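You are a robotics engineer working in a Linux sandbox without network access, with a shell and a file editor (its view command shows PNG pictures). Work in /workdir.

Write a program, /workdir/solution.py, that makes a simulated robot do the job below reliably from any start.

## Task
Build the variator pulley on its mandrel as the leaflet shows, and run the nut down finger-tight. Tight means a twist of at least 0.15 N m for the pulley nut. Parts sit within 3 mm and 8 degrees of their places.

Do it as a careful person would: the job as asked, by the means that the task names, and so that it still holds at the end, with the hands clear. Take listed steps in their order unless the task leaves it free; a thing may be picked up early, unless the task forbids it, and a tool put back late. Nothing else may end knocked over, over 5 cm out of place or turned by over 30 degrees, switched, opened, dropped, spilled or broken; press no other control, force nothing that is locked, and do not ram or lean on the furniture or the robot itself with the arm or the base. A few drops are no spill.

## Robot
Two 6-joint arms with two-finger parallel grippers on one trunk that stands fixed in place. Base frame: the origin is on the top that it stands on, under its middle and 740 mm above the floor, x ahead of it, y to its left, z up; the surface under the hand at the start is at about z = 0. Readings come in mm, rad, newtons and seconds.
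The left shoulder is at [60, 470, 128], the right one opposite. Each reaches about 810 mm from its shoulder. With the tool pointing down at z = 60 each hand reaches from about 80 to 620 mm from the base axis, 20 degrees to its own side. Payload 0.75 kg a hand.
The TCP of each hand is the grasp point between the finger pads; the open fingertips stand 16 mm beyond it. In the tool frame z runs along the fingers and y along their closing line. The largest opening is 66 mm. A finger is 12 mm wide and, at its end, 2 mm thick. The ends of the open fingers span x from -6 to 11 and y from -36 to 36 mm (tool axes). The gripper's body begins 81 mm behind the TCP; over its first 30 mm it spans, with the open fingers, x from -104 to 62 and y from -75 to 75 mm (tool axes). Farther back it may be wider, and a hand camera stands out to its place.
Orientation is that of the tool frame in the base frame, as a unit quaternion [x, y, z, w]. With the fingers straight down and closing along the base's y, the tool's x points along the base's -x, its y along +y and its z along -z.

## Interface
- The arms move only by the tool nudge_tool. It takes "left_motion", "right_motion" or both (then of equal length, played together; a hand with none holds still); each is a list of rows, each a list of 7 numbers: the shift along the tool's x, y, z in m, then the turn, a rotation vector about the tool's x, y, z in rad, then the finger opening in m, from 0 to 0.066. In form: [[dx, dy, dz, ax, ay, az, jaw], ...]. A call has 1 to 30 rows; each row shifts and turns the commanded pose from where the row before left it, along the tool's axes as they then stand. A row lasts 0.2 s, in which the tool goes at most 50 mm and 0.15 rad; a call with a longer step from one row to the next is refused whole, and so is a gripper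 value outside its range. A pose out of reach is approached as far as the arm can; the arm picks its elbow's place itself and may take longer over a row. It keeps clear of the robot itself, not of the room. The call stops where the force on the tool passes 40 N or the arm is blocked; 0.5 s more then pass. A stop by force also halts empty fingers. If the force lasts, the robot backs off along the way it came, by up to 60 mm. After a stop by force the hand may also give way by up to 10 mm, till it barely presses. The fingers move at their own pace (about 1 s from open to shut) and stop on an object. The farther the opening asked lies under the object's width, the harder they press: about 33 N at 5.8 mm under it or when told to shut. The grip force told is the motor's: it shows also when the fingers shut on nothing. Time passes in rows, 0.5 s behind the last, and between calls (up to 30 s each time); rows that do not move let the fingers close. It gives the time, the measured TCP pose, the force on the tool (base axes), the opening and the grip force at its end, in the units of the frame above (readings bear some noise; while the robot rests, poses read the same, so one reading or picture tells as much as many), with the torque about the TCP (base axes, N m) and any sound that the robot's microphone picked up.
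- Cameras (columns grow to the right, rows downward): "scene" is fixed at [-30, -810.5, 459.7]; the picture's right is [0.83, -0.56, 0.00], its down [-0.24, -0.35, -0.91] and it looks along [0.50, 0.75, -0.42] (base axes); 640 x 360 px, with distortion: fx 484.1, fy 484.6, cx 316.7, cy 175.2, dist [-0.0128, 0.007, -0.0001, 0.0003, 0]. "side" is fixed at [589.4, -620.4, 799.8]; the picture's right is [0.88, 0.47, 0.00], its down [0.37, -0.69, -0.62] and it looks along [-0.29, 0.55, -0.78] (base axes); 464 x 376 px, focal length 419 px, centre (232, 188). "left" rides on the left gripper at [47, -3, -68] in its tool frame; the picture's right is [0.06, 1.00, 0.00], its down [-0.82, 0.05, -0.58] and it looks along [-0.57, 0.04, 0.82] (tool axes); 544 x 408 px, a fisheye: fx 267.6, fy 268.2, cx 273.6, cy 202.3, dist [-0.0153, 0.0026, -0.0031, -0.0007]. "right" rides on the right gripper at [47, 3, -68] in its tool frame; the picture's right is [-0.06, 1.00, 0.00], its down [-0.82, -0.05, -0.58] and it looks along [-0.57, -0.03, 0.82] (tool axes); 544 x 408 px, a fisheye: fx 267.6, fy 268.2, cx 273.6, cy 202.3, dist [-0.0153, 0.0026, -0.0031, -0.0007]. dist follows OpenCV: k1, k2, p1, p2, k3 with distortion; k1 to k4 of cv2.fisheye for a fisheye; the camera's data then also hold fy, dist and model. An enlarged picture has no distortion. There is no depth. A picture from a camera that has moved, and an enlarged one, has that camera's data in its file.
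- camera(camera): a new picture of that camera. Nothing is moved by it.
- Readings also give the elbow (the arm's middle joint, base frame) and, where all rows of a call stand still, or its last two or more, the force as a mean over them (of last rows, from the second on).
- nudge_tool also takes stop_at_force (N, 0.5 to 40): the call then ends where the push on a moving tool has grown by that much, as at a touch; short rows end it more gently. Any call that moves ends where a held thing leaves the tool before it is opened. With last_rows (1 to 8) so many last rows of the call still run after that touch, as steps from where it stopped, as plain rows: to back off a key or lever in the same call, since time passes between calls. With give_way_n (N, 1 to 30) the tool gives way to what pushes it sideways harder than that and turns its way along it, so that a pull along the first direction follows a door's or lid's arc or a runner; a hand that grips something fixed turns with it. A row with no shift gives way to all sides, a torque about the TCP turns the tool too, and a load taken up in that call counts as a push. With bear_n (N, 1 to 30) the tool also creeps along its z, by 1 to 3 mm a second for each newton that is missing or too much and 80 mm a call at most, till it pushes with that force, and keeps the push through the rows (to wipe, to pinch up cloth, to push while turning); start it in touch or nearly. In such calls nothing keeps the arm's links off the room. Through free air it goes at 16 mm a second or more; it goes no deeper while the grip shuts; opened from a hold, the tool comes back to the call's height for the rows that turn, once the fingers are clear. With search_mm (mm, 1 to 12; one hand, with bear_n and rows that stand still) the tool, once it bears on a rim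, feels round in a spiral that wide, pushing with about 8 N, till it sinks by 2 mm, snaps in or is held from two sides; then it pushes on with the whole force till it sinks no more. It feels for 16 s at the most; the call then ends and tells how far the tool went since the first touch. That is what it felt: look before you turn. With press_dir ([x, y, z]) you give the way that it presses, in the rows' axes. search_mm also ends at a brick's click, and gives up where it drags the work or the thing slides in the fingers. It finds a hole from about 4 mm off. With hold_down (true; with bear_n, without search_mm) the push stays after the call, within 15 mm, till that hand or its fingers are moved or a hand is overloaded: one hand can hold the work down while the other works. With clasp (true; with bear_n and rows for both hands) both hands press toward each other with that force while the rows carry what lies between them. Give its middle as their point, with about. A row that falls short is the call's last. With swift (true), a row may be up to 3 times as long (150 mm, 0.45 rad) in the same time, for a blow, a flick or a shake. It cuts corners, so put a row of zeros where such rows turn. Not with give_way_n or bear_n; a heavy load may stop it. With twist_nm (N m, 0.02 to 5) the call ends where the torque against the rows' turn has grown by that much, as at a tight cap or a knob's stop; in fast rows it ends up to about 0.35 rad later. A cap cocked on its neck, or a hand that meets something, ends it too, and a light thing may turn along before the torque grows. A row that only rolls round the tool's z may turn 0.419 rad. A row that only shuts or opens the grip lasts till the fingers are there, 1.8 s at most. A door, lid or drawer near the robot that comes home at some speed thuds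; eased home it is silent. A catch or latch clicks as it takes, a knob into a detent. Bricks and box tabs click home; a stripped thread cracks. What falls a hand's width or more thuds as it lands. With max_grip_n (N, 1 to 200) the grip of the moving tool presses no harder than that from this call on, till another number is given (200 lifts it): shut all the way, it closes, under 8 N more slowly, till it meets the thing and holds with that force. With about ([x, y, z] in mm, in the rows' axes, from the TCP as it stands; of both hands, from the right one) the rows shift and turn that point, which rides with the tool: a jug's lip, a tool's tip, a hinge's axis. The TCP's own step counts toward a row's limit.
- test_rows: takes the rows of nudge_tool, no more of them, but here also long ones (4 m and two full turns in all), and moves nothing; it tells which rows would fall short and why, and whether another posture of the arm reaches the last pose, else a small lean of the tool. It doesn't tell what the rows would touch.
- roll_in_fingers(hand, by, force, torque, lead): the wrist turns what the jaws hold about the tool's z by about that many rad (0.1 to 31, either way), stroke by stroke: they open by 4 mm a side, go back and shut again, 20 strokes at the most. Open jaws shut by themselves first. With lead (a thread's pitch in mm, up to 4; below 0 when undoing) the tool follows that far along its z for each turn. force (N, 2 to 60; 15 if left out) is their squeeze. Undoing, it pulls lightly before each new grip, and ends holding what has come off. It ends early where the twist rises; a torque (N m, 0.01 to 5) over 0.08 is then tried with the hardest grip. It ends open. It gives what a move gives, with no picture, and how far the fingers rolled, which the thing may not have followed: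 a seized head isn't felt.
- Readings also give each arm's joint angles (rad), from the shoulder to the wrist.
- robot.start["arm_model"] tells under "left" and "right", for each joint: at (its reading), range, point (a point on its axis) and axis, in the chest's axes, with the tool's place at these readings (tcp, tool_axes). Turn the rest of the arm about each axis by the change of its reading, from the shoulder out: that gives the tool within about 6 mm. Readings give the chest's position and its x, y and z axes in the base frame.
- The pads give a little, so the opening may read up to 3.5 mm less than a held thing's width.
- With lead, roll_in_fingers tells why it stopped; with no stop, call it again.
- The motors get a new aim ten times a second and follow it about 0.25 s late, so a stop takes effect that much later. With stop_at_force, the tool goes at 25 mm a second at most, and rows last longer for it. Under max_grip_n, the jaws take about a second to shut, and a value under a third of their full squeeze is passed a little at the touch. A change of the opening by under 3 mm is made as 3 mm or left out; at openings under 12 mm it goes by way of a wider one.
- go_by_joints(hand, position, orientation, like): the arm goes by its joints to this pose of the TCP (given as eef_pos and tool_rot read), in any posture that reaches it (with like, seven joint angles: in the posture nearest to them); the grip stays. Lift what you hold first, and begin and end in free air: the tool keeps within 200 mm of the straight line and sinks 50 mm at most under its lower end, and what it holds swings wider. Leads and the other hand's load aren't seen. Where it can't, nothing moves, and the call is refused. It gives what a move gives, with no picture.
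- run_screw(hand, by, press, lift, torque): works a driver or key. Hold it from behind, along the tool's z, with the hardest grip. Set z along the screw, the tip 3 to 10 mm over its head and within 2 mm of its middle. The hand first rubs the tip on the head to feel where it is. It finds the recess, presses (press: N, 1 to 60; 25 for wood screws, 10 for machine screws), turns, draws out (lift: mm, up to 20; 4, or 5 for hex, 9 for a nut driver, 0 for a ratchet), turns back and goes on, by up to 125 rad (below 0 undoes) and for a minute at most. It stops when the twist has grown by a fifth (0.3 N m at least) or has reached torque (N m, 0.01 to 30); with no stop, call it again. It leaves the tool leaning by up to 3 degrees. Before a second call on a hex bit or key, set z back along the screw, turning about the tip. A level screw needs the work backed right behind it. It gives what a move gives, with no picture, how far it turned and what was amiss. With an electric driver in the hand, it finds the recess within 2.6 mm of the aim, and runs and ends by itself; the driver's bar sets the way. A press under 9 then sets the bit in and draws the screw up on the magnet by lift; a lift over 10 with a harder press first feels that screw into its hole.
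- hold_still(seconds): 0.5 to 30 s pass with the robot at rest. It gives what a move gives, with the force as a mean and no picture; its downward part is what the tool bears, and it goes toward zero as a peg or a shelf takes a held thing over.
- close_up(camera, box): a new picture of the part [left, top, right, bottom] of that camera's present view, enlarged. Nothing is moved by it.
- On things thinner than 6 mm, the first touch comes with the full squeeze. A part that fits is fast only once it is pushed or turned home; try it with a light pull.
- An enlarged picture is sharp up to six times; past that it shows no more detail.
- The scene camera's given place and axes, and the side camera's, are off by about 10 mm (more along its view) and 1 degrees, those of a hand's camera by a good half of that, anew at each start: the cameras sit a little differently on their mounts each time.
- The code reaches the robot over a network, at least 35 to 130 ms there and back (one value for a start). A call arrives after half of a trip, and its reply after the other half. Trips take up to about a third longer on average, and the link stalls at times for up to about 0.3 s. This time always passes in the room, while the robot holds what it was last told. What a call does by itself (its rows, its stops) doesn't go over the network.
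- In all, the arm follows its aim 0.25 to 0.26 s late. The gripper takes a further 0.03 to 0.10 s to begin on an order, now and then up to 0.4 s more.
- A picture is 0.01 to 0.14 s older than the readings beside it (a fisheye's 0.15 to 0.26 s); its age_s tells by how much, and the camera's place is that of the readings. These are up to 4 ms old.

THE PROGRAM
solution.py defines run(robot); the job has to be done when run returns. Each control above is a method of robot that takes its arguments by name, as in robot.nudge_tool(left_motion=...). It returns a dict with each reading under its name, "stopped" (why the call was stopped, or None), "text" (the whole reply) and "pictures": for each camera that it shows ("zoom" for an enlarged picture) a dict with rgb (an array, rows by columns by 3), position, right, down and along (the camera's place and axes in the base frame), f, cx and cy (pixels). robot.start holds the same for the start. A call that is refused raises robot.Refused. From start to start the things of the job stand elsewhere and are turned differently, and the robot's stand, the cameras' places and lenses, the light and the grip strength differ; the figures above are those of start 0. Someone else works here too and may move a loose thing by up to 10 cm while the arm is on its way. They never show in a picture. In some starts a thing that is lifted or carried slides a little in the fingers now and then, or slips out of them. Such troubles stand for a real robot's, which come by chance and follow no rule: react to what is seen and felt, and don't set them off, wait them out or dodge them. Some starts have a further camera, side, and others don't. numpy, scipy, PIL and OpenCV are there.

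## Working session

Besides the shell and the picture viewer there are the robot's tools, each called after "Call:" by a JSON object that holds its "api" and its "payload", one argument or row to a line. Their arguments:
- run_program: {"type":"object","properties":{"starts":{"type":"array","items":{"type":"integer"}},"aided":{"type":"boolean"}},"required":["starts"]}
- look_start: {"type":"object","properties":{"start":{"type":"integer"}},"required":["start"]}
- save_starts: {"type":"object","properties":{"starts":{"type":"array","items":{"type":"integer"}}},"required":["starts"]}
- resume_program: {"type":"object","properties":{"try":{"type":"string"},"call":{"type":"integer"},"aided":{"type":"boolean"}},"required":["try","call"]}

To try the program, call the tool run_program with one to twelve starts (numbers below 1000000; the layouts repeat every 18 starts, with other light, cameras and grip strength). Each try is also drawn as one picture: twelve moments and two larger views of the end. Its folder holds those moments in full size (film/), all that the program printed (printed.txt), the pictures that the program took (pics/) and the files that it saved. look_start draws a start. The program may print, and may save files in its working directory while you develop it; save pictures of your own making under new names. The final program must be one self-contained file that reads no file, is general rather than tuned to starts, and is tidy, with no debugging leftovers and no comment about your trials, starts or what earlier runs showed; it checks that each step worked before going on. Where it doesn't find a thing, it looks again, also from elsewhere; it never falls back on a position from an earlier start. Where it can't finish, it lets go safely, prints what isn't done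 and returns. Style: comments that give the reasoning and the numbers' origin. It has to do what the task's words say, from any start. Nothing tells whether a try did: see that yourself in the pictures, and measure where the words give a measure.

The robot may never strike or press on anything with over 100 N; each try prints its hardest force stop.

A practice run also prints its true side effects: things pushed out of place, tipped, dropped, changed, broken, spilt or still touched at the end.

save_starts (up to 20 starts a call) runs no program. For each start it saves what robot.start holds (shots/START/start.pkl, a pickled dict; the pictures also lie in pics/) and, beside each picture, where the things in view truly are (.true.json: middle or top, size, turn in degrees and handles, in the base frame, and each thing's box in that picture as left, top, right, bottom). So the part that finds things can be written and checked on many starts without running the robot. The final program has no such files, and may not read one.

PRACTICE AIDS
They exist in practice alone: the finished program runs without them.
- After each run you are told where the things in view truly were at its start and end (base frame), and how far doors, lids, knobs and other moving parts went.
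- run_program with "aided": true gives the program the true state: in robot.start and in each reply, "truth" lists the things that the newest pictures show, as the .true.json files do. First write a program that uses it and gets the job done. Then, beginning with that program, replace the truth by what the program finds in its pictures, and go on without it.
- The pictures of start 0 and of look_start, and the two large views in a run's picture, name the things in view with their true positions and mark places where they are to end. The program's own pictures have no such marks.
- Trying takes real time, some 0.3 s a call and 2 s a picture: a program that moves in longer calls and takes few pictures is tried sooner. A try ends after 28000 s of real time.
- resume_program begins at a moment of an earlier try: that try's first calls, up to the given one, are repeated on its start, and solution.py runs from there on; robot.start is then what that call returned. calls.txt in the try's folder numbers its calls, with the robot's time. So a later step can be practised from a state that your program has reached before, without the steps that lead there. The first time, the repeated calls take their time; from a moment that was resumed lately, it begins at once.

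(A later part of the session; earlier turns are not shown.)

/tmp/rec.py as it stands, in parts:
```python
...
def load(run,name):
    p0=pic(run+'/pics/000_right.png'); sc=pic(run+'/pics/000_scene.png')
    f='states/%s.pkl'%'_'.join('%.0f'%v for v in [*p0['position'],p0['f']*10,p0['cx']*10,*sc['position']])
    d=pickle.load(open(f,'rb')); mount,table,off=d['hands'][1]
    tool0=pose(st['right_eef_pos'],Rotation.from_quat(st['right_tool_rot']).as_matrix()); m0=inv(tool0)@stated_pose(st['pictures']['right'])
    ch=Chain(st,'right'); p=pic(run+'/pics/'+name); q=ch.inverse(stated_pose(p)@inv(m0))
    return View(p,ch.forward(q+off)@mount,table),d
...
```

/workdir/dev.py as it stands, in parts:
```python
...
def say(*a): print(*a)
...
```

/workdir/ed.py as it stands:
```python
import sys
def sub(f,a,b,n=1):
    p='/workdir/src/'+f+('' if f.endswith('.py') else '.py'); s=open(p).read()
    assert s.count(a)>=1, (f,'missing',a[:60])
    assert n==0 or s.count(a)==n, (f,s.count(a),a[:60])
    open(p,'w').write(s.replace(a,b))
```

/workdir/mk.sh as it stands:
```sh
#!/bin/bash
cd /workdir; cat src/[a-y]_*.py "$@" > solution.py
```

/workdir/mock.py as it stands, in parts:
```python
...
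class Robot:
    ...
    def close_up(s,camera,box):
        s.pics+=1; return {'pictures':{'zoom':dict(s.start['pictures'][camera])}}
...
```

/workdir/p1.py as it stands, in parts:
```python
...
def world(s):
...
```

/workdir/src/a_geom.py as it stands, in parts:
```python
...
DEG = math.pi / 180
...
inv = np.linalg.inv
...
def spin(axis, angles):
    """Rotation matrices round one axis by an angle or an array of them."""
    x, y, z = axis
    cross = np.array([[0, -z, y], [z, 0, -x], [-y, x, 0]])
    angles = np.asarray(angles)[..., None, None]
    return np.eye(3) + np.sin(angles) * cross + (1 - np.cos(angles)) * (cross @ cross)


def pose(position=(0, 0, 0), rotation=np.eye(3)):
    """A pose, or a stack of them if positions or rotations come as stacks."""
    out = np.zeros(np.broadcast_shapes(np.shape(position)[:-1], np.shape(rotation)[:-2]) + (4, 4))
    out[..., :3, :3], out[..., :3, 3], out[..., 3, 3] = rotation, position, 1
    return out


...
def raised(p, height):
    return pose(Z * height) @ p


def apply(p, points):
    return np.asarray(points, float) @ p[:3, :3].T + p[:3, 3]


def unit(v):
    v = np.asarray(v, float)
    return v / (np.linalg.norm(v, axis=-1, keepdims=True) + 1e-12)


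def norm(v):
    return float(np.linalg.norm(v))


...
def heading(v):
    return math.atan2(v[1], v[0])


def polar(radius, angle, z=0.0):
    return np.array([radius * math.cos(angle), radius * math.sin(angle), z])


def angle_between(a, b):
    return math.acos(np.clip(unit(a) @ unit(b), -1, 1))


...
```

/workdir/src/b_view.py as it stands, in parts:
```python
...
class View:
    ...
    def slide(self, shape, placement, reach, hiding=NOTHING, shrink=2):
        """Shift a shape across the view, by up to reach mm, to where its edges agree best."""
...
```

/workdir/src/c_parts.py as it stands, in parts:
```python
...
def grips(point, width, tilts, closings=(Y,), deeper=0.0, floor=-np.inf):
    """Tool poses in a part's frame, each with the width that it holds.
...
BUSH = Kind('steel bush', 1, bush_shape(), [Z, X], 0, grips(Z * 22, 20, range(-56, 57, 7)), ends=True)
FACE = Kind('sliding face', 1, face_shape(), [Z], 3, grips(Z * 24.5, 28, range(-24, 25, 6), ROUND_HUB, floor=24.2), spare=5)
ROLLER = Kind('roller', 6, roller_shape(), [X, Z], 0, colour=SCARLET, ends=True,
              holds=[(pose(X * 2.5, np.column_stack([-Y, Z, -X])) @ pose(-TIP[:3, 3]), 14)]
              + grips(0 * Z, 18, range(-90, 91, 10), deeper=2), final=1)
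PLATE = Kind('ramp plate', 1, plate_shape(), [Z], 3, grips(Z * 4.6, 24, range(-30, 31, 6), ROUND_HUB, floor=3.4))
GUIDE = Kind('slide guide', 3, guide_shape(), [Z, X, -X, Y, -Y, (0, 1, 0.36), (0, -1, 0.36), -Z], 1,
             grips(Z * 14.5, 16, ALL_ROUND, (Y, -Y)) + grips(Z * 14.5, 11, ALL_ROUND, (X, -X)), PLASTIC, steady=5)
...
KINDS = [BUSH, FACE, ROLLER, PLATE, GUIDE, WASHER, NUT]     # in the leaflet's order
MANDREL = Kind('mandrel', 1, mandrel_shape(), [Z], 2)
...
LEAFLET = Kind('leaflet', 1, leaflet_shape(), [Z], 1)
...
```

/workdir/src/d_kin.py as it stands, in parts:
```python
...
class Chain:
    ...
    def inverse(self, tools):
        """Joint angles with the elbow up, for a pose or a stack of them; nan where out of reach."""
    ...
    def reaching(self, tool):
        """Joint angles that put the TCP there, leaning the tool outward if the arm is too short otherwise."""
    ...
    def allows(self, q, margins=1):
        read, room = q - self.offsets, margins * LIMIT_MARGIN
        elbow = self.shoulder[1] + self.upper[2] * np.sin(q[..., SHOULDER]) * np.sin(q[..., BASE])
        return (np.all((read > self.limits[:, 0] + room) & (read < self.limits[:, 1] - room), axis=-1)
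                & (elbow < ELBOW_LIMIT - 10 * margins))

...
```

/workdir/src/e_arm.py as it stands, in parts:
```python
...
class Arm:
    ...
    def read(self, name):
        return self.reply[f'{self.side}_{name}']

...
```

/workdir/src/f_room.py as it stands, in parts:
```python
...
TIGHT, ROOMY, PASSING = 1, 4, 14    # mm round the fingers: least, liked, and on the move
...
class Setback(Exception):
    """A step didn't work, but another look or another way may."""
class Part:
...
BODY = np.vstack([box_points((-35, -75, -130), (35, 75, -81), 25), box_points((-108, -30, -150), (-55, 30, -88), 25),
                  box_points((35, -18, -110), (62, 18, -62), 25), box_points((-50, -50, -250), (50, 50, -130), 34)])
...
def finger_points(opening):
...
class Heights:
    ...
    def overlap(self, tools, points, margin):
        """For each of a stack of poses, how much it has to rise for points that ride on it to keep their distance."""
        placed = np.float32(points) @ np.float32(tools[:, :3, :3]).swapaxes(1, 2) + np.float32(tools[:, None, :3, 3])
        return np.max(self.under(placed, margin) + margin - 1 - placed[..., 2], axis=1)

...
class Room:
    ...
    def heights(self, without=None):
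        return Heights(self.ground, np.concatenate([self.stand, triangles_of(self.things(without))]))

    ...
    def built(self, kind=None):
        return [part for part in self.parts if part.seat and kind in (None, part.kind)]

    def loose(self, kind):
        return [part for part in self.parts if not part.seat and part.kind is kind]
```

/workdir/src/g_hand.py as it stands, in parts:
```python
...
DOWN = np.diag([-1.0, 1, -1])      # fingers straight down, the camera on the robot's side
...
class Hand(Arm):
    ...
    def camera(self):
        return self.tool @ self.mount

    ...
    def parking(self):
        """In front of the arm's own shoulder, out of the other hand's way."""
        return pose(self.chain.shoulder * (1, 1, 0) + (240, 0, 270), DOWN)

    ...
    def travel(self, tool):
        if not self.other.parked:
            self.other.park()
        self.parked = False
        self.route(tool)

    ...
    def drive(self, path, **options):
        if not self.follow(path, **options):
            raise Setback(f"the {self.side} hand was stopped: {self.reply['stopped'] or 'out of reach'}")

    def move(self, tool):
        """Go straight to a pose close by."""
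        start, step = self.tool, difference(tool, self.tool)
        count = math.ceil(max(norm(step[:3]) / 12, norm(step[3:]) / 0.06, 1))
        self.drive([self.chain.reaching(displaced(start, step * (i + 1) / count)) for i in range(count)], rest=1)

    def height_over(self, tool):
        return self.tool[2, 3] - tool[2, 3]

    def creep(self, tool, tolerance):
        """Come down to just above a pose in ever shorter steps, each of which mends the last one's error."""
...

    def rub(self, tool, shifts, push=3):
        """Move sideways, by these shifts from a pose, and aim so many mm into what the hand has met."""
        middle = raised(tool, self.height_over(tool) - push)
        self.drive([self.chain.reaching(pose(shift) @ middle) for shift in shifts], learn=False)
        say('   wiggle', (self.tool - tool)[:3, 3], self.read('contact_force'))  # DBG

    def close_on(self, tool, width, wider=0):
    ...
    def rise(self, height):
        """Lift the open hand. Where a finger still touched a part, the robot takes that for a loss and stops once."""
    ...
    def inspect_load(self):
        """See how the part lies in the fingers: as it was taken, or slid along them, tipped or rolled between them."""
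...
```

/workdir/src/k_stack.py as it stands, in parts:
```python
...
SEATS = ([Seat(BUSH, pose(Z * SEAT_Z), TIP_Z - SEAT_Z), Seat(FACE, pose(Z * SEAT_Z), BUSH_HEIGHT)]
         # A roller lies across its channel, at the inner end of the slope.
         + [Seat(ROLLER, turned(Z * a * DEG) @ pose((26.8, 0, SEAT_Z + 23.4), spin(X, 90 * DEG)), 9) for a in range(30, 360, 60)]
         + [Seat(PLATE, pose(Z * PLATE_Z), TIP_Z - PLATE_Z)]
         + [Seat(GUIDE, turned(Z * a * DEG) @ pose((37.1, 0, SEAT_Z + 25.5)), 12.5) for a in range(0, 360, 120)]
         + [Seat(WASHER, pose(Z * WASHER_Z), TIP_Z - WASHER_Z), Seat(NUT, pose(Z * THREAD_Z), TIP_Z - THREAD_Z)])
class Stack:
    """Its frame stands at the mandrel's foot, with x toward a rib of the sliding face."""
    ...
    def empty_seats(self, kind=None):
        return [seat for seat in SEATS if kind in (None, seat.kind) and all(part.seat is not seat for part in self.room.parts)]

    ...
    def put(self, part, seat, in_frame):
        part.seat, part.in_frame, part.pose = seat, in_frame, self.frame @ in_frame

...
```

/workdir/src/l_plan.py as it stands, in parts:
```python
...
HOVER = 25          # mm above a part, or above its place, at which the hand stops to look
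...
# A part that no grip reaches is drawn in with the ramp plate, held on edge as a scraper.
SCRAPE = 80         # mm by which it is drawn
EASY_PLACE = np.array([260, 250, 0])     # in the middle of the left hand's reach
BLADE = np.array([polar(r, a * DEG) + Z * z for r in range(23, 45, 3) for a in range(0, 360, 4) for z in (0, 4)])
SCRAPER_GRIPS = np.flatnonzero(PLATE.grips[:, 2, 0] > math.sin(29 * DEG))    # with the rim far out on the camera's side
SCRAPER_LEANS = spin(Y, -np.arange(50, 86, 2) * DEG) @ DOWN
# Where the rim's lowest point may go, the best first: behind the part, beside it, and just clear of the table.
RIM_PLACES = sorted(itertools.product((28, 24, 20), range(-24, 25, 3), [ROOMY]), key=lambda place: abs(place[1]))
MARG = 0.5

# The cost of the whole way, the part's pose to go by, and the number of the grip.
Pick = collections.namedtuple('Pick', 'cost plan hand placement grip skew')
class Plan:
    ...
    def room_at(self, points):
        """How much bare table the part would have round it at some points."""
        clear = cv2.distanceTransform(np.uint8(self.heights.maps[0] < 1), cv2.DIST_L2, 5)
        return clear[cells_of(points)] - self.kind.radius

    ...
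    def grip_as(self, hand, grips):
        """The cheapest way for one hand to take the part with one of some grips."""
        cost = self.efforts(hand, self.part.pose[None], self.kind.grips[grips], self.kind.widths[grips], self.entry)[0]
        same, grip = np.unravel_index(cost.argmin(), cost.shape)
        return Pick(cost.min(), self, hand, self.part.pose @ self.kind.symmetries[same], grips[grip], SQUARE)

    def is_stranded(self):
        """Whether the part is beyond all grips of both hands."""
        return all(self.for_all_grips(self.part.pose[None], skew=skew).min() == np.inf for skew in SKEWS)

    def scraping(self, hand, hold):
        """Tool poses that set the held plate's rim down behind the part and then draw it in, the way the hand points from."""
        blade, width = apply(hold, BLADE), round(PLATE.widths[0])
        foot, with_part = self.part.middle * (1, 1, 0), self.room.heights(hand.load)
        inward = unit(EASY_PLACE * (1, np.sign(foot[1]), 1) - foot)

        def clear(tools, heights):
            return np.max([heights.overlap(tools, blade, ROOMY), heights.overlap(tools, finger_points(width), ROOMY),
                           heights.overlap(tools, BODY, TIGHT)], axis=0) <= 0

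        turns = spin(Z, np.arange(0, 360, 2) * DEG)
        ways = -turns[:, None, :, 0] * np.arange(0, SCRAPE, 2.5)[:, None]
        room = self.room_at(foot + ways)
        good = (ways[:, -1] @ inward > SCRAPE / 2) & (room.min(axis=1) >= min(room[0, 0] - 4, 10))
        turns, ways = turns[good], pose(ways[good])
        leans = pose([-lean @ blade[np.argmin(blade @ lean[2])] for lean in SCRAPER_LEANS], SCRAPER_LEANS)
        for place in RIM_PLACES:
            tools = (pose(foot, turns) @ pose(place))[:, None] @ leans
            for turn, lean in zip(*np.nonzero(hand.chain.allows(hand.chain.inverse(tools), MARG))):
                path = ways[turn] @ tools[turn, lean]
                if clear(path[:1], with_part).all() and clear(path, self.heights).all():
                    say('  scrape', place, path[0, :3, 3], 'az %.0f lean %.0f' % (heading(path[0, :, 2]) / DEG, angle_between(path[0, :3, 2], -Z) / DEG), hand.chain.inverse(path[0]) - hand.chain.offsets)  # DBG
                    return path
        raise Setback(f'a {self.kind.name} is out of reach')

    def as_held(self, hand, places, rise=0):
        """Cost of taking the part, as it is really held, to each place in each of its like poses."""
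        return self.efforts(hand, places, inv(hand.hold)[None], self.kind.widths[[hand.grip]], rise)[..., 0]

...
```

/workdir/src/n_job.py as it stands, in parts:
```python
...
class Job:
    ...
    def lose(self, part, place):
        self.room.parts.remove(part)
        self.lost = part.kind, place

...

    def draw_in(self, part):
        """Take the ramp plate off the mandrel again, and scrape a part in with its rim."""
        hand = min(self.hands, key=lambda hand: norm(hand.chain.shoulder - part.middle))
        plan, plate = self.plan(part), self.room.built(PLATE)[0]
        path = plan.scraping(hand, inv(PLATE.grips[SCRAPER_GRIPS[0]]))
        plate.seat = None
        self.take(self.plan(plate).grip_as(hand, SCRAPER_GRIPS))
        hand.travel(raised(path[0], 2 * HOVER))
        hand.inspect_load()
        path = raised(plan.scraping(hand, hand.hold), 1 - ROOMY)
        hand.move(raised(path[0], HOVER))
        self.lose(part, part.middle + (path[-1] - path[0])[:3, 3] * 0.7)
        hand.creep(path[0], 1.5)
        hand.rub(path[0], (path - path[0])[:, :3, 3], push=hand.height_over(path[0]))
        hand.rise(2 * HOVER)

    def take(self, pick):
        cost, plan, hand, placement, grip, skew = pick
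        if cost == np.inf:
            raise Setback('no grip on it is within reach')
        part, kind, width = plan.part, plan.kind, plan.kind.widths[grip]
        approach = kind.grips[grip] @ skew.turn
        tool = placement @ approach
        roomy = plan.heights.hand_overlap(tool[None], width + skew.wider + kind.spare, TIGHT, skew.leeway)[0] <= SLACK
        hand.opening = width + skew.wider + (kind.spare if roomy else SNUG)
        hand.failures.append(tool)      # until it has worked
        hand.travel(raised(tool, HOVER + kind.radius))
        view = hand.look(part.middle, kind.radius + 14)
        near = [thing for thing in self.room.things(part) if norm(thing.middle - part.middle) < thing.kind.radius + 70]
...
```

View /workdir/v/s7.png

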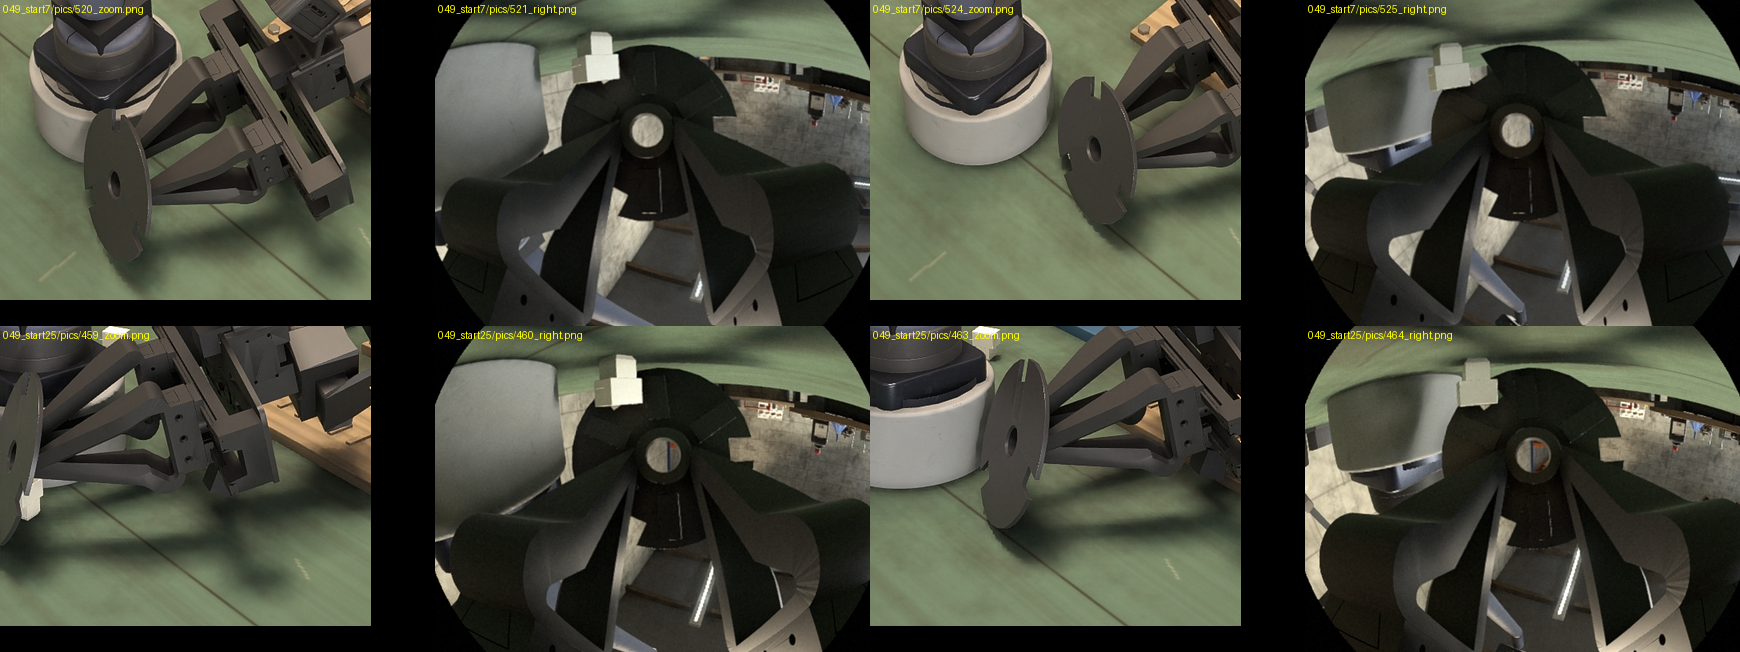

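```bash
cd /workdir && python3 - <<'EOF'
from ed import sub
s=open('src/n_job.py').read()
a=s.index("    def draw_in(self"); b=s.index("    def take(self")
s=s[:a]+'''    def draw_in(self, part):
        """Take the ramp plate off the mandrel again, and scrape a part in with its rim. The plate goes back next."""
        hand = min(self.hands, key=lambda hand: norm(hand.chain.shoulder - part.middle))
        plan, plate = self.plan(part), self.room.built(PLATE)[0]
        tool, _ = plan.scraping(hand, inv(PLATE.grips[SCRAPER_GRIPS[0]]))
        plate.seat = None
        self.take(self.plan(plate).grip_as(hand, SCRAPER_GRIPS))
        hand.travel(raised(tool, 2 * HOVER))
        hand.inspect_load()
        tool, way = plan.scraping(hand, hand.hold)
        self.lose(part, part.middle + 0.7 * way[-1])
        hand.move(raised(tool, HOVER))
        hand.creep(tool, 1.5)
        # At the end the rim backs off by 10 mm, so that it doesn't topple the part as it rises.
        hand.slide(tool, [*way, *way[:-6:-1]])
        hand.rise(2 * HOVER)

'''+s[b:]
open('src/n_job.py','w').write(s)
sub('n_job','''        if cost == np.inf:
            raise Setback''','''        if cost == np.inf:
            self.lose(plan.part, plan.part.middle)      # it may not lie as it seemed to
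            raise Setback''')
sub('g_hand','''    def rub(self, tool, shifts, push=3):
        """Move sideways, by these shifts from a pose, and aim so many mm into what the hand has met."""
        middle = raised(tool, self.height_over(tool) - push)
        self.drive([self.chain.reaching(pose(shift) @ middle) for shift in shifts], learn=False)
        say('   wiggle', (self.tool - tool)[:3, 3], self.read('contact_force'))  # DBG
''','''    def slide(self, tool, shifts):
        """Go through some shifts from a pose, without feedback."""
        self.drive([self.chain.reaching(pose(shift) @ tool) for shift in shifts], learn=False)
        say('   wiggle', (self.tool - tool)[:3, 3], self.read('contact_force'))  # DBG

    def rub(self, tool, shifts):
        """Move sideways, by these shifts from a pose, under a light push on what the hand has met."""
        self.slide(raised(tool, self.height_over(tool) - 3), shifts)
''')
s=open('src/l_plan.py').read()
a=s.index("    def scraping(self"); b=s.index("    def as_held(")
s=s[:a]+'''    def scraping(self, hand, hold):
        """A tool pose that sets the held plate's rim down behind the part, and shifts that draw it toward the wrist."""
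        blade, fingers = apply(hold, BLADE), finger_points(round(PLATE.widths[0]))
        foot, with_part = self.part.middle * (1, 1, 0), self.room.heights(hand.load)

        def clear(tools, heights):
            return max(heights.overlap(tools, points, margin).max()
                       for points, margin in ((blade, ROOMY), (fingers, ROOMY), (BODY, TIGHT))) <= 0

        turns = spin(Z, np.arange(0, 360, 2) * DEG)
        ways = -turns[:, None, :, 0] * np.arange(0, SCRAPE, 2.5)[:, None]
        room, inward = self.room_at(foot + ways), unit(hand.parking[:3, 3] * (1, 0.5, 0) - foot)
        good = (ways[:, -1] @ inward > SCRAPE / 2) & (room.min(axis=1) >= min(room[0, 0] - 4, 10))
        turns, ways = turns[good], ways[good]
        on_rim = pose([-lean @ blade[np.argmin(blade @ lean[2])] for lean in SCRAPER_LEANS], SCRAPER_LEANS)
        for place in RIM_PLACES:
            tools = (pose(foot, turns) @ pose(place))[:, None] @ on_rim
            for turn, lean in zip(*np.nonzero(hand.chain.allows(hand.chain.inverse(tools), 0.5))):
                tool = tools[turn, lean]
                if clear(tool[None], with_part) and clear(pose(ways[turn]) @ tool, self.heights):
                    say('  scrape', place, tool[:3, 3], 'az %.0f lean %.0f' % (heading(tool[:, 2]) / DEG, angle_between(tool[:3, 2], -Z) / DEG), hand.chain.inverse(tool) - hand.chain.offsets)  # DBG
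                    # The rim needs no margin toward the table, and the box round the camera has 4 mm to spare there.
                    return raised(tool, 1 - ROOMY), ways[turn]
        raise Setback(f'a {self.kind.name} is out of reach')

'''+s[b:]
a=s.index("SCRAPE = 80"); b=s.index("# The cost of the whole way")
s=s[:a]+'''SCRAPE = 80         # mm by which it is drawn
BLADE = np.array([polar(r, a * DEG) + Z * z for r in range(23, 45, 3) for a in range(0, 360, 4) for z in (0, 4)])
SCRAPER_GRIPS = np.flatnonzero(PLATE.grips[:, 2, 0] > math.sin(29 * DEG))    # with the rim far out on the camera's side
SCRAPER_LEANS = spin(Y, -np.arange(50, 86, 2) * DEG) @ DOWN
# Where the rim's lowest point may go: behind the part and beside it. Off its middle the rim is higher, so those come last.
RIM_PLACES = sorted(itertools.product((26, 22, 18), range(-28, 29, 2), [ROOMY]), key=lambda place: abs(place[1]))

'''+s[b:]
open('src/l_plan.py','w').write(s)
EOF
cat > /tmp/v7.py <<'EOF'
import sys; sys.path.insert(0,'/workdir')
from p1 import *
import dev; dev.say=print
K={k.name:k for k in KINDS+[MANDREL,LEAFLET]}
for s in (7,25,43):
    hands,room=world(7)
    for h in hands: h.load=None; h.parking=Hand.parking.fget(h)
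    d=pickle.load(open(f'runs/049_start{s}/room.pkl','rb')); hands[1].chain.offsets=d['offsets'][1]; room.ground=cv2.imdecode(d['ground'],-1).astype(np.float32)/10; room.mandrel,room.leaflet,*room.parts=[Part(K[n],P) for n,P in d['things']]
    stack=Stack(room)
    room.parts=[p for p in room.parts if p.kind is not ROLLER]
    g=[p for p in room.parts if p.middle[0]<0][0]; seat=stack.empty_seats(GUIDE)[0]; P0=g.pose
    for d in ((0,0),(-2,0),(2,0),(0,2),(-2,2),(-3,-2),(58,-17),(72,-7),(30,-10)):
        g.pose=pose((*d,0))@P0
        t=time.time(); hold=inv(PLATE.grips[SCRAPER_GRIPS[0]])
        plan=Plan(hands,room,g,stack.frame@seat.pose,seat.entry)
        print(g.middle,plan.is_stranded(),end=' ')
        try: plan.scraping(hands[1],hold)
        except Setback as e: print(e,'%.1fs'%(time.time()-t))
dev.say=lambda *a:None
for s in range(18):
    hands,room=world(s); stack=Stack(room)
    for seat in SEATS:
        if seat.kind in (BUSH,FACE,ROLLER,PLATE): stack.put(room.loose(seat.kind)[0],seat,seat.pose)
    print(s,[(p.kind.name,p.middle) for p in room.parts if not p.seat and Plan(hands,room,p,stack.frame,0).is_stranded()])
EOF
OMP_NUM_THREADS=1 timeout 500 python3 -u /tmp/v7.py
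```

```text
[-50.2  -60.9   10.68] True   scrape (22, 24, 4) [-48.89 -84.94  51.69] az 162 lean 78 [ 1.33  0.5   2.17  1.56  1.32 -2.71]
[-52.2  -60.9   10.68] True   scrape (22, 24, 4) [-50.06 -84.88  51.69] az 164 lean 78 [ 1.33  0.51  2.14  1.53  1.34 -2.69]
[-48.2  -60.9   10.68] True   scrape (22, 24, 4) [-47.73 -84.97  51.69] az 160 lean 78 [ 1.33  0.49  2.2   1.6   1.31 -2.72]
[-50.2  -58.9   10.68] True   scrape (22, 26, 4) [-49.51 -84.84  51.69] az 162 lean 78 [ 1.33  0.5   2.17  1.57  1.32 -2.71]
[-52.2  -58.9   10.68] True a slide guide is out of reach 1.4s
[-53.2  -62.9   10.68] True   scrape (22, 24, 4) [-50.22 -86.79  51.69] az 166 lean 78 [ 1.33  0.52  2.12  1.5   1.36 -2.68]
[  7.8  -77.9   10.68] False   scrape (18, 4, 4) [ 10.94 -86.96  53.71] az 124 lean 74 [ 1.31  0.3   2.56  2.22  1.09 -2.95]
[ 21.8  -67.9   10.68] False   scrape (18, -8, 4) [ 30.12 -63.21  58.83] az 122 lean 60 [ 1.33  0.16  2.42  1.98  0.7  -2.59]
[-20.2  -70.9   10.68] True   scrape (26, 24, 4) [-33.71 -89.3   56.29] az 154 lean 68 [ 1.32  0.34  2.28  1.57  1.11 -2.61]
[-51.54 -62.75   9.27] True   scrape (22, 22, 4) [-50.39 -84.95  51.69] az 160 lean 78 [ 1.33  0.49  2.2   1.61  1.31 -2.74]
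[-53.54 -62.75   9.27] True   scrape (22, 22, 4) [-50.84 -84.82  51.69] az 164 lean 78 [ 1.33  0.51  2.14  1.54  1.34 -2.71]
[-49.54 -62.75   9.27] True   scrape (22, 20, 4) [-48.42 -83.12  51.69] az 158 lean 78 [ 1.33  0.49  2.21  1.64  1.29 -2.76]
[-51.54 -60.75   9.27] True   scrape (22, 24, 4) [-50.23 -84.8   51.69] az 162 lean 78 [ 1.33  0.5   2.17  1.57  1.32 -2.73]
[-53.54 -60.75   9.27] True   scrape (22, 24, 4) [-51.4  -84.74  51.69] az 164 lean 78 [ 1.33  0.51  2.14  1.54  1.34 -2.71]
[-54.54 -64.75   9.27] True   scrape (22, 20, 4) [-51.29 -84.89  51.69] az 164 lean 78 [ 1.33  0.51  2.14  1.54  1.34 -2.71]
[  6.46 -79.75   9.27] False   scrape (18, 0, 4) [ 11.75 -85.32  54.63] az 122 lean 72 [ 1.33  0.26  2.56  2.27  1.02 -2.95]
[ 20.46 -69.75   9.27] False   scrape (18, -2, 4) [ 23.63 -68.14  58.83] az 124 lean 60 [ 1.33  0.16  2.43  1.95  0.72 -2.6 ]
[-21.54 -72.75   9.27] True   scrape (26, 22, 4) [-34.75 -88.91  56.29] az 152 lean 68 [ 1.33  0.33  2.3   1.62  1.09 -2.65]
[-49.89 -59.62  11.41] True   scrape (22, 26, 4) [-49.21 -85.56  51.69] az 162 lean 78 [ 1.33  0.5   2.18  1.57  1.32 -2.71]
[-51.89 -59.62  11.41] True a slide guide is out of reach 0.9s
[-47.89 -59.62  11.41] True   scrape (22, 26, 4) [-48.11 -85.57  51.69] az 160 lean 78 [ 1.33  0.49  2.2   1.6   1.31 -2.72]
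[-49.89 -57.62  11.41] True a slide guide is out of reach 0.8s
[-51.89 -57.62  11.41] True a slide guide is out of reach 0.6s
[-52.89 -61.62  11.41] True   scrape (22, 26, 4) [-50.4  -87.45  51.69] az 166 lean 78 [ 1.33  0.52  2.13  1.5   1.35 -2.68]
[  8.11 -76.62  11.41] False   scrape (18, 12, 4) [  6.63 -91.72  52.73] az 128 lean 76 [ 1.28  0.33  2.55  2.14  1.15 -2.95]
[ 22.11 -66.62  11.41] False   scrape (18, -20, 4) [ 41.33 -56.89  58.83] az 118 lean 60 [ 1.33  0.16  2.43  2.05  0.67 -2.61]
[-19.89 -69.62  11.41] True   scrape (26, 24, 4) [-33.13 -88.7   57.02] az 160 lean 66 [ 1.32  0.35  2.2   1.43  1.14 -2.54]
0 []
1 []
2 []
3 []
4 []
5 []
6 []
7 [('slide guide', array([-45., -60.,  10.]))]
8 []
9 []
10 []
11 []
12 []
13 []
14 []
15 []
16 []
17 []
```

```bash
cd /workdir && python3 - <<'EOF'
from ed import sub
sub('l_plan',"((blade, ROOMY), (fingers, ROOMY), (BODY, TIGHT))","((blade, 2 * TIGHT), (fingers, ROOMY), (BODY, TIGHT))")
sub('l_plan',"(26, 22, 18), range(-28, 29, 2)","(26, 23, 20), range(-28, 29, 2)")
sub('l_plan',"BLADE = np.array([polar(r, a * DEG) + Z * z for r in range(23, 45, 3)","BLADE = np.array([polar(r, a * DEG) + Z * z for r in range(23, 45, 3)")
EOF
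sed -i '/^dev.say=lambda/,$d' /tmp/v7.py; OMP_NUM_THREADS=1 timeout 500 python3 -u /tmp/v7.py | cut -c1-130
cat > x6.py <<'EOF'

_slide=Hand.slide
def slide(self,tool,shifts,**k):
    def shot():
        with contextlib.suppress(Exception): self.robot.close_up(camera='side',box=[150,280,290,376])
    if len(shifts)<20: return _slide(self,tool,shifts,**k)
    shot(); self.robot.camera(camera=self.side)
    _slide(self,tool,shifts,**k); shot(); self.robot.camera(camera=self.side)
Hand.slide=slide
EOF
./mk.sh x1.py x6.py
```

```text
[-50.2  -60.9   10.68] True   scrape (20, 20, 4) [-47.22 -82.01  51.69] az 158 lean 78 [ 1.33  0.49  2.21  1.64  1.29 -2.73]
[-52.2  -60.9   10.68] True   scrape (20, 20, 4) [-47.76 -81.75  51.69] az 162 lean 78 [ 1.33  0.51  2.16  1.56  1.32 -2.7 ]
[-48.2  -60.9   10.68] True   scrape (20, 20, 4) [-45.96 -82.1   51.69] az 156 lean 78 [ 1.33  0.48  2.24  1.67  1.28 -2.75]
[-50.2  -58.9   10.68] True   scrape (20, 22, 4) [-47.17 -81.78  51.69] az 160 lean 78 [ 1.33  0.5   2.18  1.6   1.31 -2.71]
[-52.2  -58.9   10.68] True   scrape (20, 24, 4) [-48.99 -83.56  51.69] az 162 lean 78 [ 1.33  0.5   2.17  1.57  1.32 -2.7 ]
[-53.2  -62.9   10.68] True   scrape (20, 18, 4) [-48.14 -81.85  51.69] az 162 lean 78 [ 1.33  0.51  2.16  1.56  1.32 -2.7 ]
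[  7.8  -77.9   10.68] False   scrape (20, 6, 4) [  8.16 -86.42  53.71] az 124 lean 74 [ 1.32  0.3   2.56  2.24  1.08 -2.95]
[ 21.8  -67.9   10.68] False   scrape (20, -10, 4) [ 30.75 -60.46  58.83] az 122 lean 60 [ 1.33  0.17  2.41  1.97  0.7  -2.58]
[-20.2  -70.9   10.68] True   scrape (26, 22, 4) [-33.41 -87.05  56.29] az 152 lean 68 [ 1.33  0.33  2.29  1.61  1.09 -2.62]
[-51.54 -62.75   9.27] True   scrape (20, 18, 4) [-47.81 -82.02  51.69] az 158 lean 78 [ 1.33  0.49  2.21  1.64  1.29 -2.75]
[-53.54 -62.75   9.27] True   scrape (20, 18, 4) [-49.14 -81.88  51.69] az 160 lean 78 [ 1.33  0.5   2.18  1.61  1.31 -2.74]
[-49.54 -62.75   9.27] True   scrape (23, 18, 4) [-48.59 -80.89  51.69] az 158 lean 78 [ 1.33  0.49  2.21  1.65  1.29 -2.75]
[-51.54 -60.75   9.27] True   scrape (20, 20, 4) [-48.56 -81.87  51.69] az 158 lean 78 [ 1.33  0.49  2.21  1.64  1.29 -2.75]
[-53.54 -60.75   9.27] True   scrape (20, 20, 4) [-49.83 -81.76  51.69] az 160 lean 78 [ 1.33  0.5   2.18  1.61  1.31 -2.74]
[-54.54 -64.75   9.27] True   scrape (20, 16, 4) [-49.46 -82.    51.69] az 160 lean 78 [ 1.33  0.5   2.18  1.61  1.31 -2.74]
[  6.46 -79.75   9.27] False   scrape (20, 0, 4) [ 10.82 -83.47  54.63] az 124 lean 72 [ 1.31  0.27  2.54  2.21  1.03 -2.93]
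[ 20.46 -69.75   9.27] False   scrape (20, -4, 4) [ 24.17 -65.36  58.83] az 124 lean 60 [ 1.33  0.17  2.42  1.95  0.72 -2.6 ]
[-21.54 -72.75   9.27] True   scrape (26, 20, 4) [-32.73 -87.61  55.49] az 150 lean 70 [ 1.32  0.34  2.32  1.68  1.11 -2.69]
[-49.89 -59.62  11.41] True   scrape (20, 22, 4) [-46.86 -82.5   51.69] az 160 lean 78 [ 1.33  0.49  2.19  1.6   1.31 -2.72]
[-51.89 -59.62  11.41] True   scrape (20, 22, 4) [-48.07 -82.38  51.69] az 162 lean 78 [ 1.33  0.5   2.16  1.56  1.32 -2.7 ]
[-47.89 -59.62  11.41] True   scrape (20, 22, 4) [-45.67 -82.59  51.69] az 158 lean 78 [ 1.33  0.48  2.22  1.63  1.29 -2.73]
[-49.89 -57.62  11.41] True   scrape (20, 24, 4) [-47.55 -82.38  51.69] az 160 lean 78 [ 1.33  0.49  2.19  1.6   1.31 -2.72]
[-51.89 -57.62  11.41] True a slide guide is out of reach 0.6s
[-52.89 -61.62  11.41] True   scrape (20, 20, 4) [-48.45 -82.47  51.69] az 162 lean 78 [ 1.33  0.5   2.16  1.56  1.32 -2.7 ]
[  8.11 -76.62  11.41] False   scrape (20, 12, 4) [  3.91 -88.65  53.71] az 126 lean 74 [ 1.32  0.3   2.56  2.19  1.09 -2.94]
[ 22.11 -66.62  11.41] False   scrape (20, -22, 4) [ 42.15 -54.18  58.83] az 118 lean 60 [ 1.33  0.17  2.42  2.05  0.67 -2.6 ]
[-19.89 -69.62  11.41] True   scrape (26, 22, 4) [-31.94 -86.65  56.29] az 156 lean 68 [ 1.32  0.35  2.24  1.52  1.13 -2.59]
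```

Call:
{"api": "run_program", "payload": {
  "starts": [25,43,61,79,97]
}}

```text
start 25: the program ran to its end; ended at 1329 s after 768 calls; force stops 0; side effects: none; picture: runs/050_start25/film.png
truly, at the start (base frame, mm): steel bush middle [332.0, 207.0, 17.0], turned -57.0 degrees; sliding pulley face middle [208.0, 309.0, 19.0], turned 175.0 degrees; ramp plate middle [377.0, 472.0, 5.0], turned 92.0 degrees; roller weight middle [141.0, -70.0, 17.0], turned -90.0 degrees; roller weight middle [141.0, -115.0, 17.0], turned -90.0 degrees; roller weight middle [141.0, -160.0, 17.0], turned -90.0 degrees; roller weight middle [179.0, -70.0, 17.0], turned -90.0 degrees; roller weight middle [179.0, -115.0, 17.0], turned -90.0 degrees; roller weight middle [179.0, -160.0, 17.0], turned -90.0 degrees; slide guide middle [106.0, 79.0, 10.0], turned 28.0 degrees; slide guide middle [346.0, -212.0, 10.0], turned 96.0 degrees; slide guide middle [-45.0, -60.0, 10.0], turned 108.0 degrees; thick washer middle [267.0, -194.0, 18.0], turned -90.0 degrees; pulley nut middle [327.0, -40.0, 7.0], turned -60.0 degrees; leaflet middle [471.0, 30.0, 133.0], turned -89.0 degrees
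truly, at the end (base frame, mm): steel bush middle [240.0, 90.0, 61.0], turned -56.0 degrees; sliding pulley face middle [240.0, 90.0, 63.0], turned 121.0 degrees; ramp plate middle [240.0, 90.0, 82.0], turned 0.0 degrees; roller weight middle [227.0, 112.0, 67.0], turned -59.0 degrees; roller weight middle [228.0, 67.0, 67.0], turned -119.0 degrees; roller weight middle [214.0, 89.0, 67.0], turned 1.0 degrees; roller weight middle [254.0, 67.0, 67.0], turned -59.0 degrees; roller weight middle [266.0, 91.0, 67.0], turned 1.0 degrees; roller weight middle [253.0, 112.0, 67.0], turned -119.0 degrees; slide guide middle [272.0, 108.0, 80.0], turned 30.0 degrees; slide guide middle [240.0, 53.0, 80.0], turned -90.0 degrees; slide guide middle [208.0, 108.0, 80.0], turned 151.0 degrees; thick washer middle [240.0, 91.0, 89.0], turned -46.0 degrees; pulley nut middle [240.0, 90.0, 97.0], turned -103.0 degrees
The pulley is built, and the nut is down and tight with about 0.27 N m.

start 43: the program ran to its end; ended at 1422 s after 815 calls; force stops 0; side effects: none; picture: runs/050_start43/film.png
truly, at the start (base frame, mm): steel bush middle [332.0, 207.0, 17.0], turned -57.0 degrees; sliding pulley face middle [208.0, 309.0, 19.0], turned 175.0 degrees; ramp plate middle [377.0, 472.0, 5.0], turned 92.0 degrees; roller weight middle [141.0, -70.0, 17.0], turned -90.0 degrees; roller weight middle [141.0, -115.0, 17.0], turned -90.0 degrees; roller weight middle [141.0, -160.0, 17.0], turned -90.0 degrees; roller weight middle [179.0, -70.0, 17.0], turned -90.0 degrees; roller weight middle [179.0, -115.0, 17.0], turned -90.0 degrees; roller weight middle [179.0, -160.0, 17.0], turned -90.0 degrees; slide guide middle [106.0, 79.0, 10.0], turned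 28.0 degrees; slide guide middle [346.0, -212.0, 10.0], turned 96.0 degrees; slide guide middle [-45.0, -60.0, 10.0], turned 108.0 degrees; thick washer middle [267.0, -194.0, 18.0], turned -90.0 degrees; pulley nut middle [327.0, -40.0, 7.0], turned -60.0 degrees; leaflet middle [471.0, 30.0, 133.0], turned -89.0 degrees
truly, at the end (base frame, mm): steel bush middle [240.0, 90.0, 61.0], turned -51.0 degrees; sliding pulley face middle [240.0, 90.0, 63.0], turned 121.0 degrees; ramp plate middle [240.0, 91.0, 82.0], turned 0.0 degrees; roller weight middle [226.0, 112.0, 67.0], turned -59.0 degrees; roller weight middle [227.0, 67.0, 67.0], turned -119.0 degrees; roller weight middle [214.0, 90.0, 67.0], turned 1.0 degrees; roller weight middle [253.0, 68.0, 67.0], turned -59.0 degrees; roller weight middle [266.0, 91.0, 67.0], turned -179.0 degrees; roller weight middle [253.0, 113.0, 67.0], turned -119.0 degrees; slide guide middle [272.0, 109.0, 80.0], turned 30.0 degrees; slide guide middle [240.0, 53.0, 80.0], turned -90.0 degrees; slide guide middle [208.0, 109.0, 80.0], turned 151.0 degrees; thick washer middle [240.0, 91.0, 89.0], turned -53.0 degrees; pulley nut middle [240.0, 90.0, 97.0], turned -108.0 degrees
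The pulley is built, and the nut is down and tight with about 0.34 N m.

start 61: the program ran to its end; ended at 1519 s after 924 calls; force stops 0; side effects: none; picture: runs/050_start61/film.png
truly, at the start (base frame, mm): steel bush middle [332.0, 207.0, 17.0], turned -57.0 degrees; sliding pulley face middle [208.0, 309.0, 19.0], turned 175.0 degrees; ramp plate middle [377.0, 472.0, 5.0], turned 92.0 degrees; roller weight middle [141.0, -70.0, 17.0], turned -90.0 degrees; roller weight middle [141.0, -115.0, 17.0], turned -90.0 degrees; roller weight middle [141.0, -160.0, 17.0], turned -90.0 degrees; roller weight middle [179.0, -70.0, 17.0], turned -90.0 degrees; roller weight middle [179.0, -115.0, 17.0], turned -90.0 degrees; roller weight middle [179.0, -160.0, 17.0], turned -90.0 degrees; slide guide middle [106.0, 79.0, 10.0], turned 28.0 degrees; slide guide middle [346.0, -212.0, 10.0], turned 96.0 degrees; slide guide middle [-45.0, -60.0, 10.0], turned 108.0 degrees; thick washer middle [267.0, -194.0, 18.0], turned -90.0 degrees; pulley nut middle [327.0, -40.0, 7.0], turned -60.0 degrees; leaflet middle [471.0, 30.0, 133.0], turned -89.0 degrees
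truly, at the end (base frame, mm): steel bush middle [240.0, 90.0, 61.0], turned -43.0 degrees; sliding pulley face middle [240.0, 90.0, 63.0], turned 120.0 degrees; ramp plate middle [240.0, 90.0, 82.0], turned -1.0 degrees; roller weight middle [228.0, 113.0, 67.0], turned -60.0 degrees; roller weight middle [227.0, 68.0, 67.0], turned -120.0 degrees; roller weight middle [214.0, 90.0, 67.0], turned 0.0 degrees; roller weight middle [253.0, 67.0, 67.0], turned -60.0 degrees; roller weight middle [254.0, 112.0, 67.0], turned 60.0 degrees; roller weight middle [266.0, 91.0, 67.0], turned 0.0 degrees; slide guide middle [273.0, 109.0, 80.0], turned 30.0 degrees; slide guide middle [240.0, 53.0, 80.0], turned -90.0 degrees; slide guide middle [208.0, 109.0, 80.0], turned 150.0 degrees; thick washer middle [240.0, 91.0, 89.0], turned -53.0 degrees; pulley nut middle [240.0, 90.0, 97.0], turned -108.0 degrees
sliding face: the fingers missed it
sliding face: it is not as it was
slide guide: something is in the way
The pulley is built, and the nut is down and tight with about 0.34 N m.

start 79: the program ran to its end; ended at 1383 s after 834 calls; force stops 0; side effects: none; picture: runs/050_start79/film.png
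truly, at the start (base frame, mm): steel bush middle [332.0, 207.0, 17.0], turned -57.0 degrees; sliding pulley face middle [208.0, 309.0, 19.0], turned 175.0 degrees; ramp plate middle [377.0, 472.0, 5.0], turned 92.0 degrees; roller weight middle [141.0, -70.0, 17.0], turned -90.0 degrees; roller weight middle [141.0, -115.0, 17.0], turned -90.0 degrees; roller weight middle [141.0, -160.0, 17.0], turned -90.0 degrees; roller weight middle [179.0, -70.0, 17.0], turned -90.0 degrees; roller weight middle [179.0, -115.0, 17.0], turned -90.0 degrees; roller weight middle [179.0, -160.0, 17.0], turned -90.0 degrees; slide guide middle [106.0, 79.0, 10.0], turned 28.0 degrees; slide guide middle [346.0, -212.0, 10.0], turned 96.0 degrees; slide guide middle [-45.0, -60.0, 10.0], turned 108.0 degrees; thick washer middle [267.0, -194.0, 18.0], turned -90.0 degrees; pulley nut middle [327.0, -40.0, 7.0], turned -60.0 degrees; leaflet middle [471.0, 30.0, 133.0], turned -89.0 degrees
truly, at the end (base frame, mm): steel bush middle [240.0, 90.0, 61.0], turned -58.0 degrees; sliding pulley face middle [240.0, 90.0, 63.0], turned 121.0 degrees; ramp plate middle [240.0, 90.0, 82.0], turned 0.0 degrees; roller weight middle [227.0, 112.0, 67.0], turned -59.0 degrees; roller weight middle [227.0, 67.0, 67.0], turned -119.0 degrees; roller weight middle [214.0, 89.0, 67.0], turned -178.0 degrees; roller weight middle [254.0, 68.0, 67.0], turned -59.0 degrees; roller weight middle [253.0, 112.0, 67.0], turned -119.0 degrees; roller weight middle [266.0, 90.0, 67.0], turned 2.0 degrees; slide guide middle [208.0, 108.0, 80.0], turned 151.0 degrees; slide guide middle [241.0, 52.0, 80.0], turned -89.0 degrees; slide guide middle [272.0, 109.0, 80.0], turned 31.0 degrees; thick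 washer middle [240.0, 90.0, 89.0], turned -50.0 degrees; pulley nut middle [240.0, 90.0, 97.0], turned -110.0 degrees
The pulley is built, and the nut is down and tight with about 0.36 N m.

start 97: the program ran to its end; ended at 1576 s after 932 calls; force stops 0; side effects: none; picture: runs/050_start97/film.png
truly, at the start (base frame, mm): steel bush middle [332.0, 207.0, 17.0], turned -57.0 degrees; sliding pulley face middle [208.0, 309.0, 19.0], turned 175.0 degrees; ramp plate middle [377.0, 472.0, 5.0], turned 92.0 degrees; roller weight middle [141.0, -70.0, 17.0], turned -90.0 degrees; roller weight middle [141.0, -115.0, 17.0], turned -90.0 degrees; roller weight middle [141.0, -160.0, 17.0], turned -90.0 degrees; roller weight middle [179.0, -70.0, 17.0], turned -90.0 degrees; roller weight middle [179.0, -115.0, 17.0], turned -90.0 degrees; roller weight middle [179.0, -160.0, 17.0], turned -90.0 degrees; slide guide middle [106.0, 79.0, 10.0], turned 28.0 degrees; slide guide middle [346.0, -212.0, 10.0], turned 96.0 degrees; slide guide middle [-45.0, -60.0, 10.0], turned 108.0 degrees; thick washer middle [267.0, -194.0, 18.0], turned -90.0 degrees; pulley nut middle [327.0, -40.0, 7.0], turned -60.0 degrees; leaflet middle [471.0, 30.0, 133.0], turned -89.0 degrees
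truly, at the end (base frame, mm): steel bush middle [240.0, 90.0, 61.0], turned -55.0 degrees; sliding pulley face middle [240.0, 90.0, 63.0], turned 121.0 degrees; ramp plate middle [240.0, 90.0, 82.0], turned 0.0 degrees; roller weight middle [226.0, 112.0, 67.0], turned -59.0 degrees; roller weight middle [227.0, 67.0, 67.0], turned -119.0 degrees; roller weight middle [214.0, 89.0, 67.0], turned 1.0 degrees; roller weight middle [254.0, 68.0, 67.0], turned -59.0 degrees; roller weight middle [253.0, 112.0, 67.0], turned -119.0 degrees; roller weight middle [266.0, 90.0, 67.0], turned -179.0 degrees; slide guide middle [272.0, 108.0, 80.0], turned 31.0 degrees; slide guide middle [240.0, 53.0, 80.0], turned -90.0 degrees; slide guide middle [208.0, 108.0, 80.0], turned 151.0 degrees; thick washer middle [241.0, 90.0, 89.0], turned -52.0 degrees; pulley nut middle [240.0, 90.0, 97.0], turned -106.0 degrees
slide guide: the right hand was stopped: out of reach
The pulley is built, and the nut is down and tight with about 0.30 N m.
```

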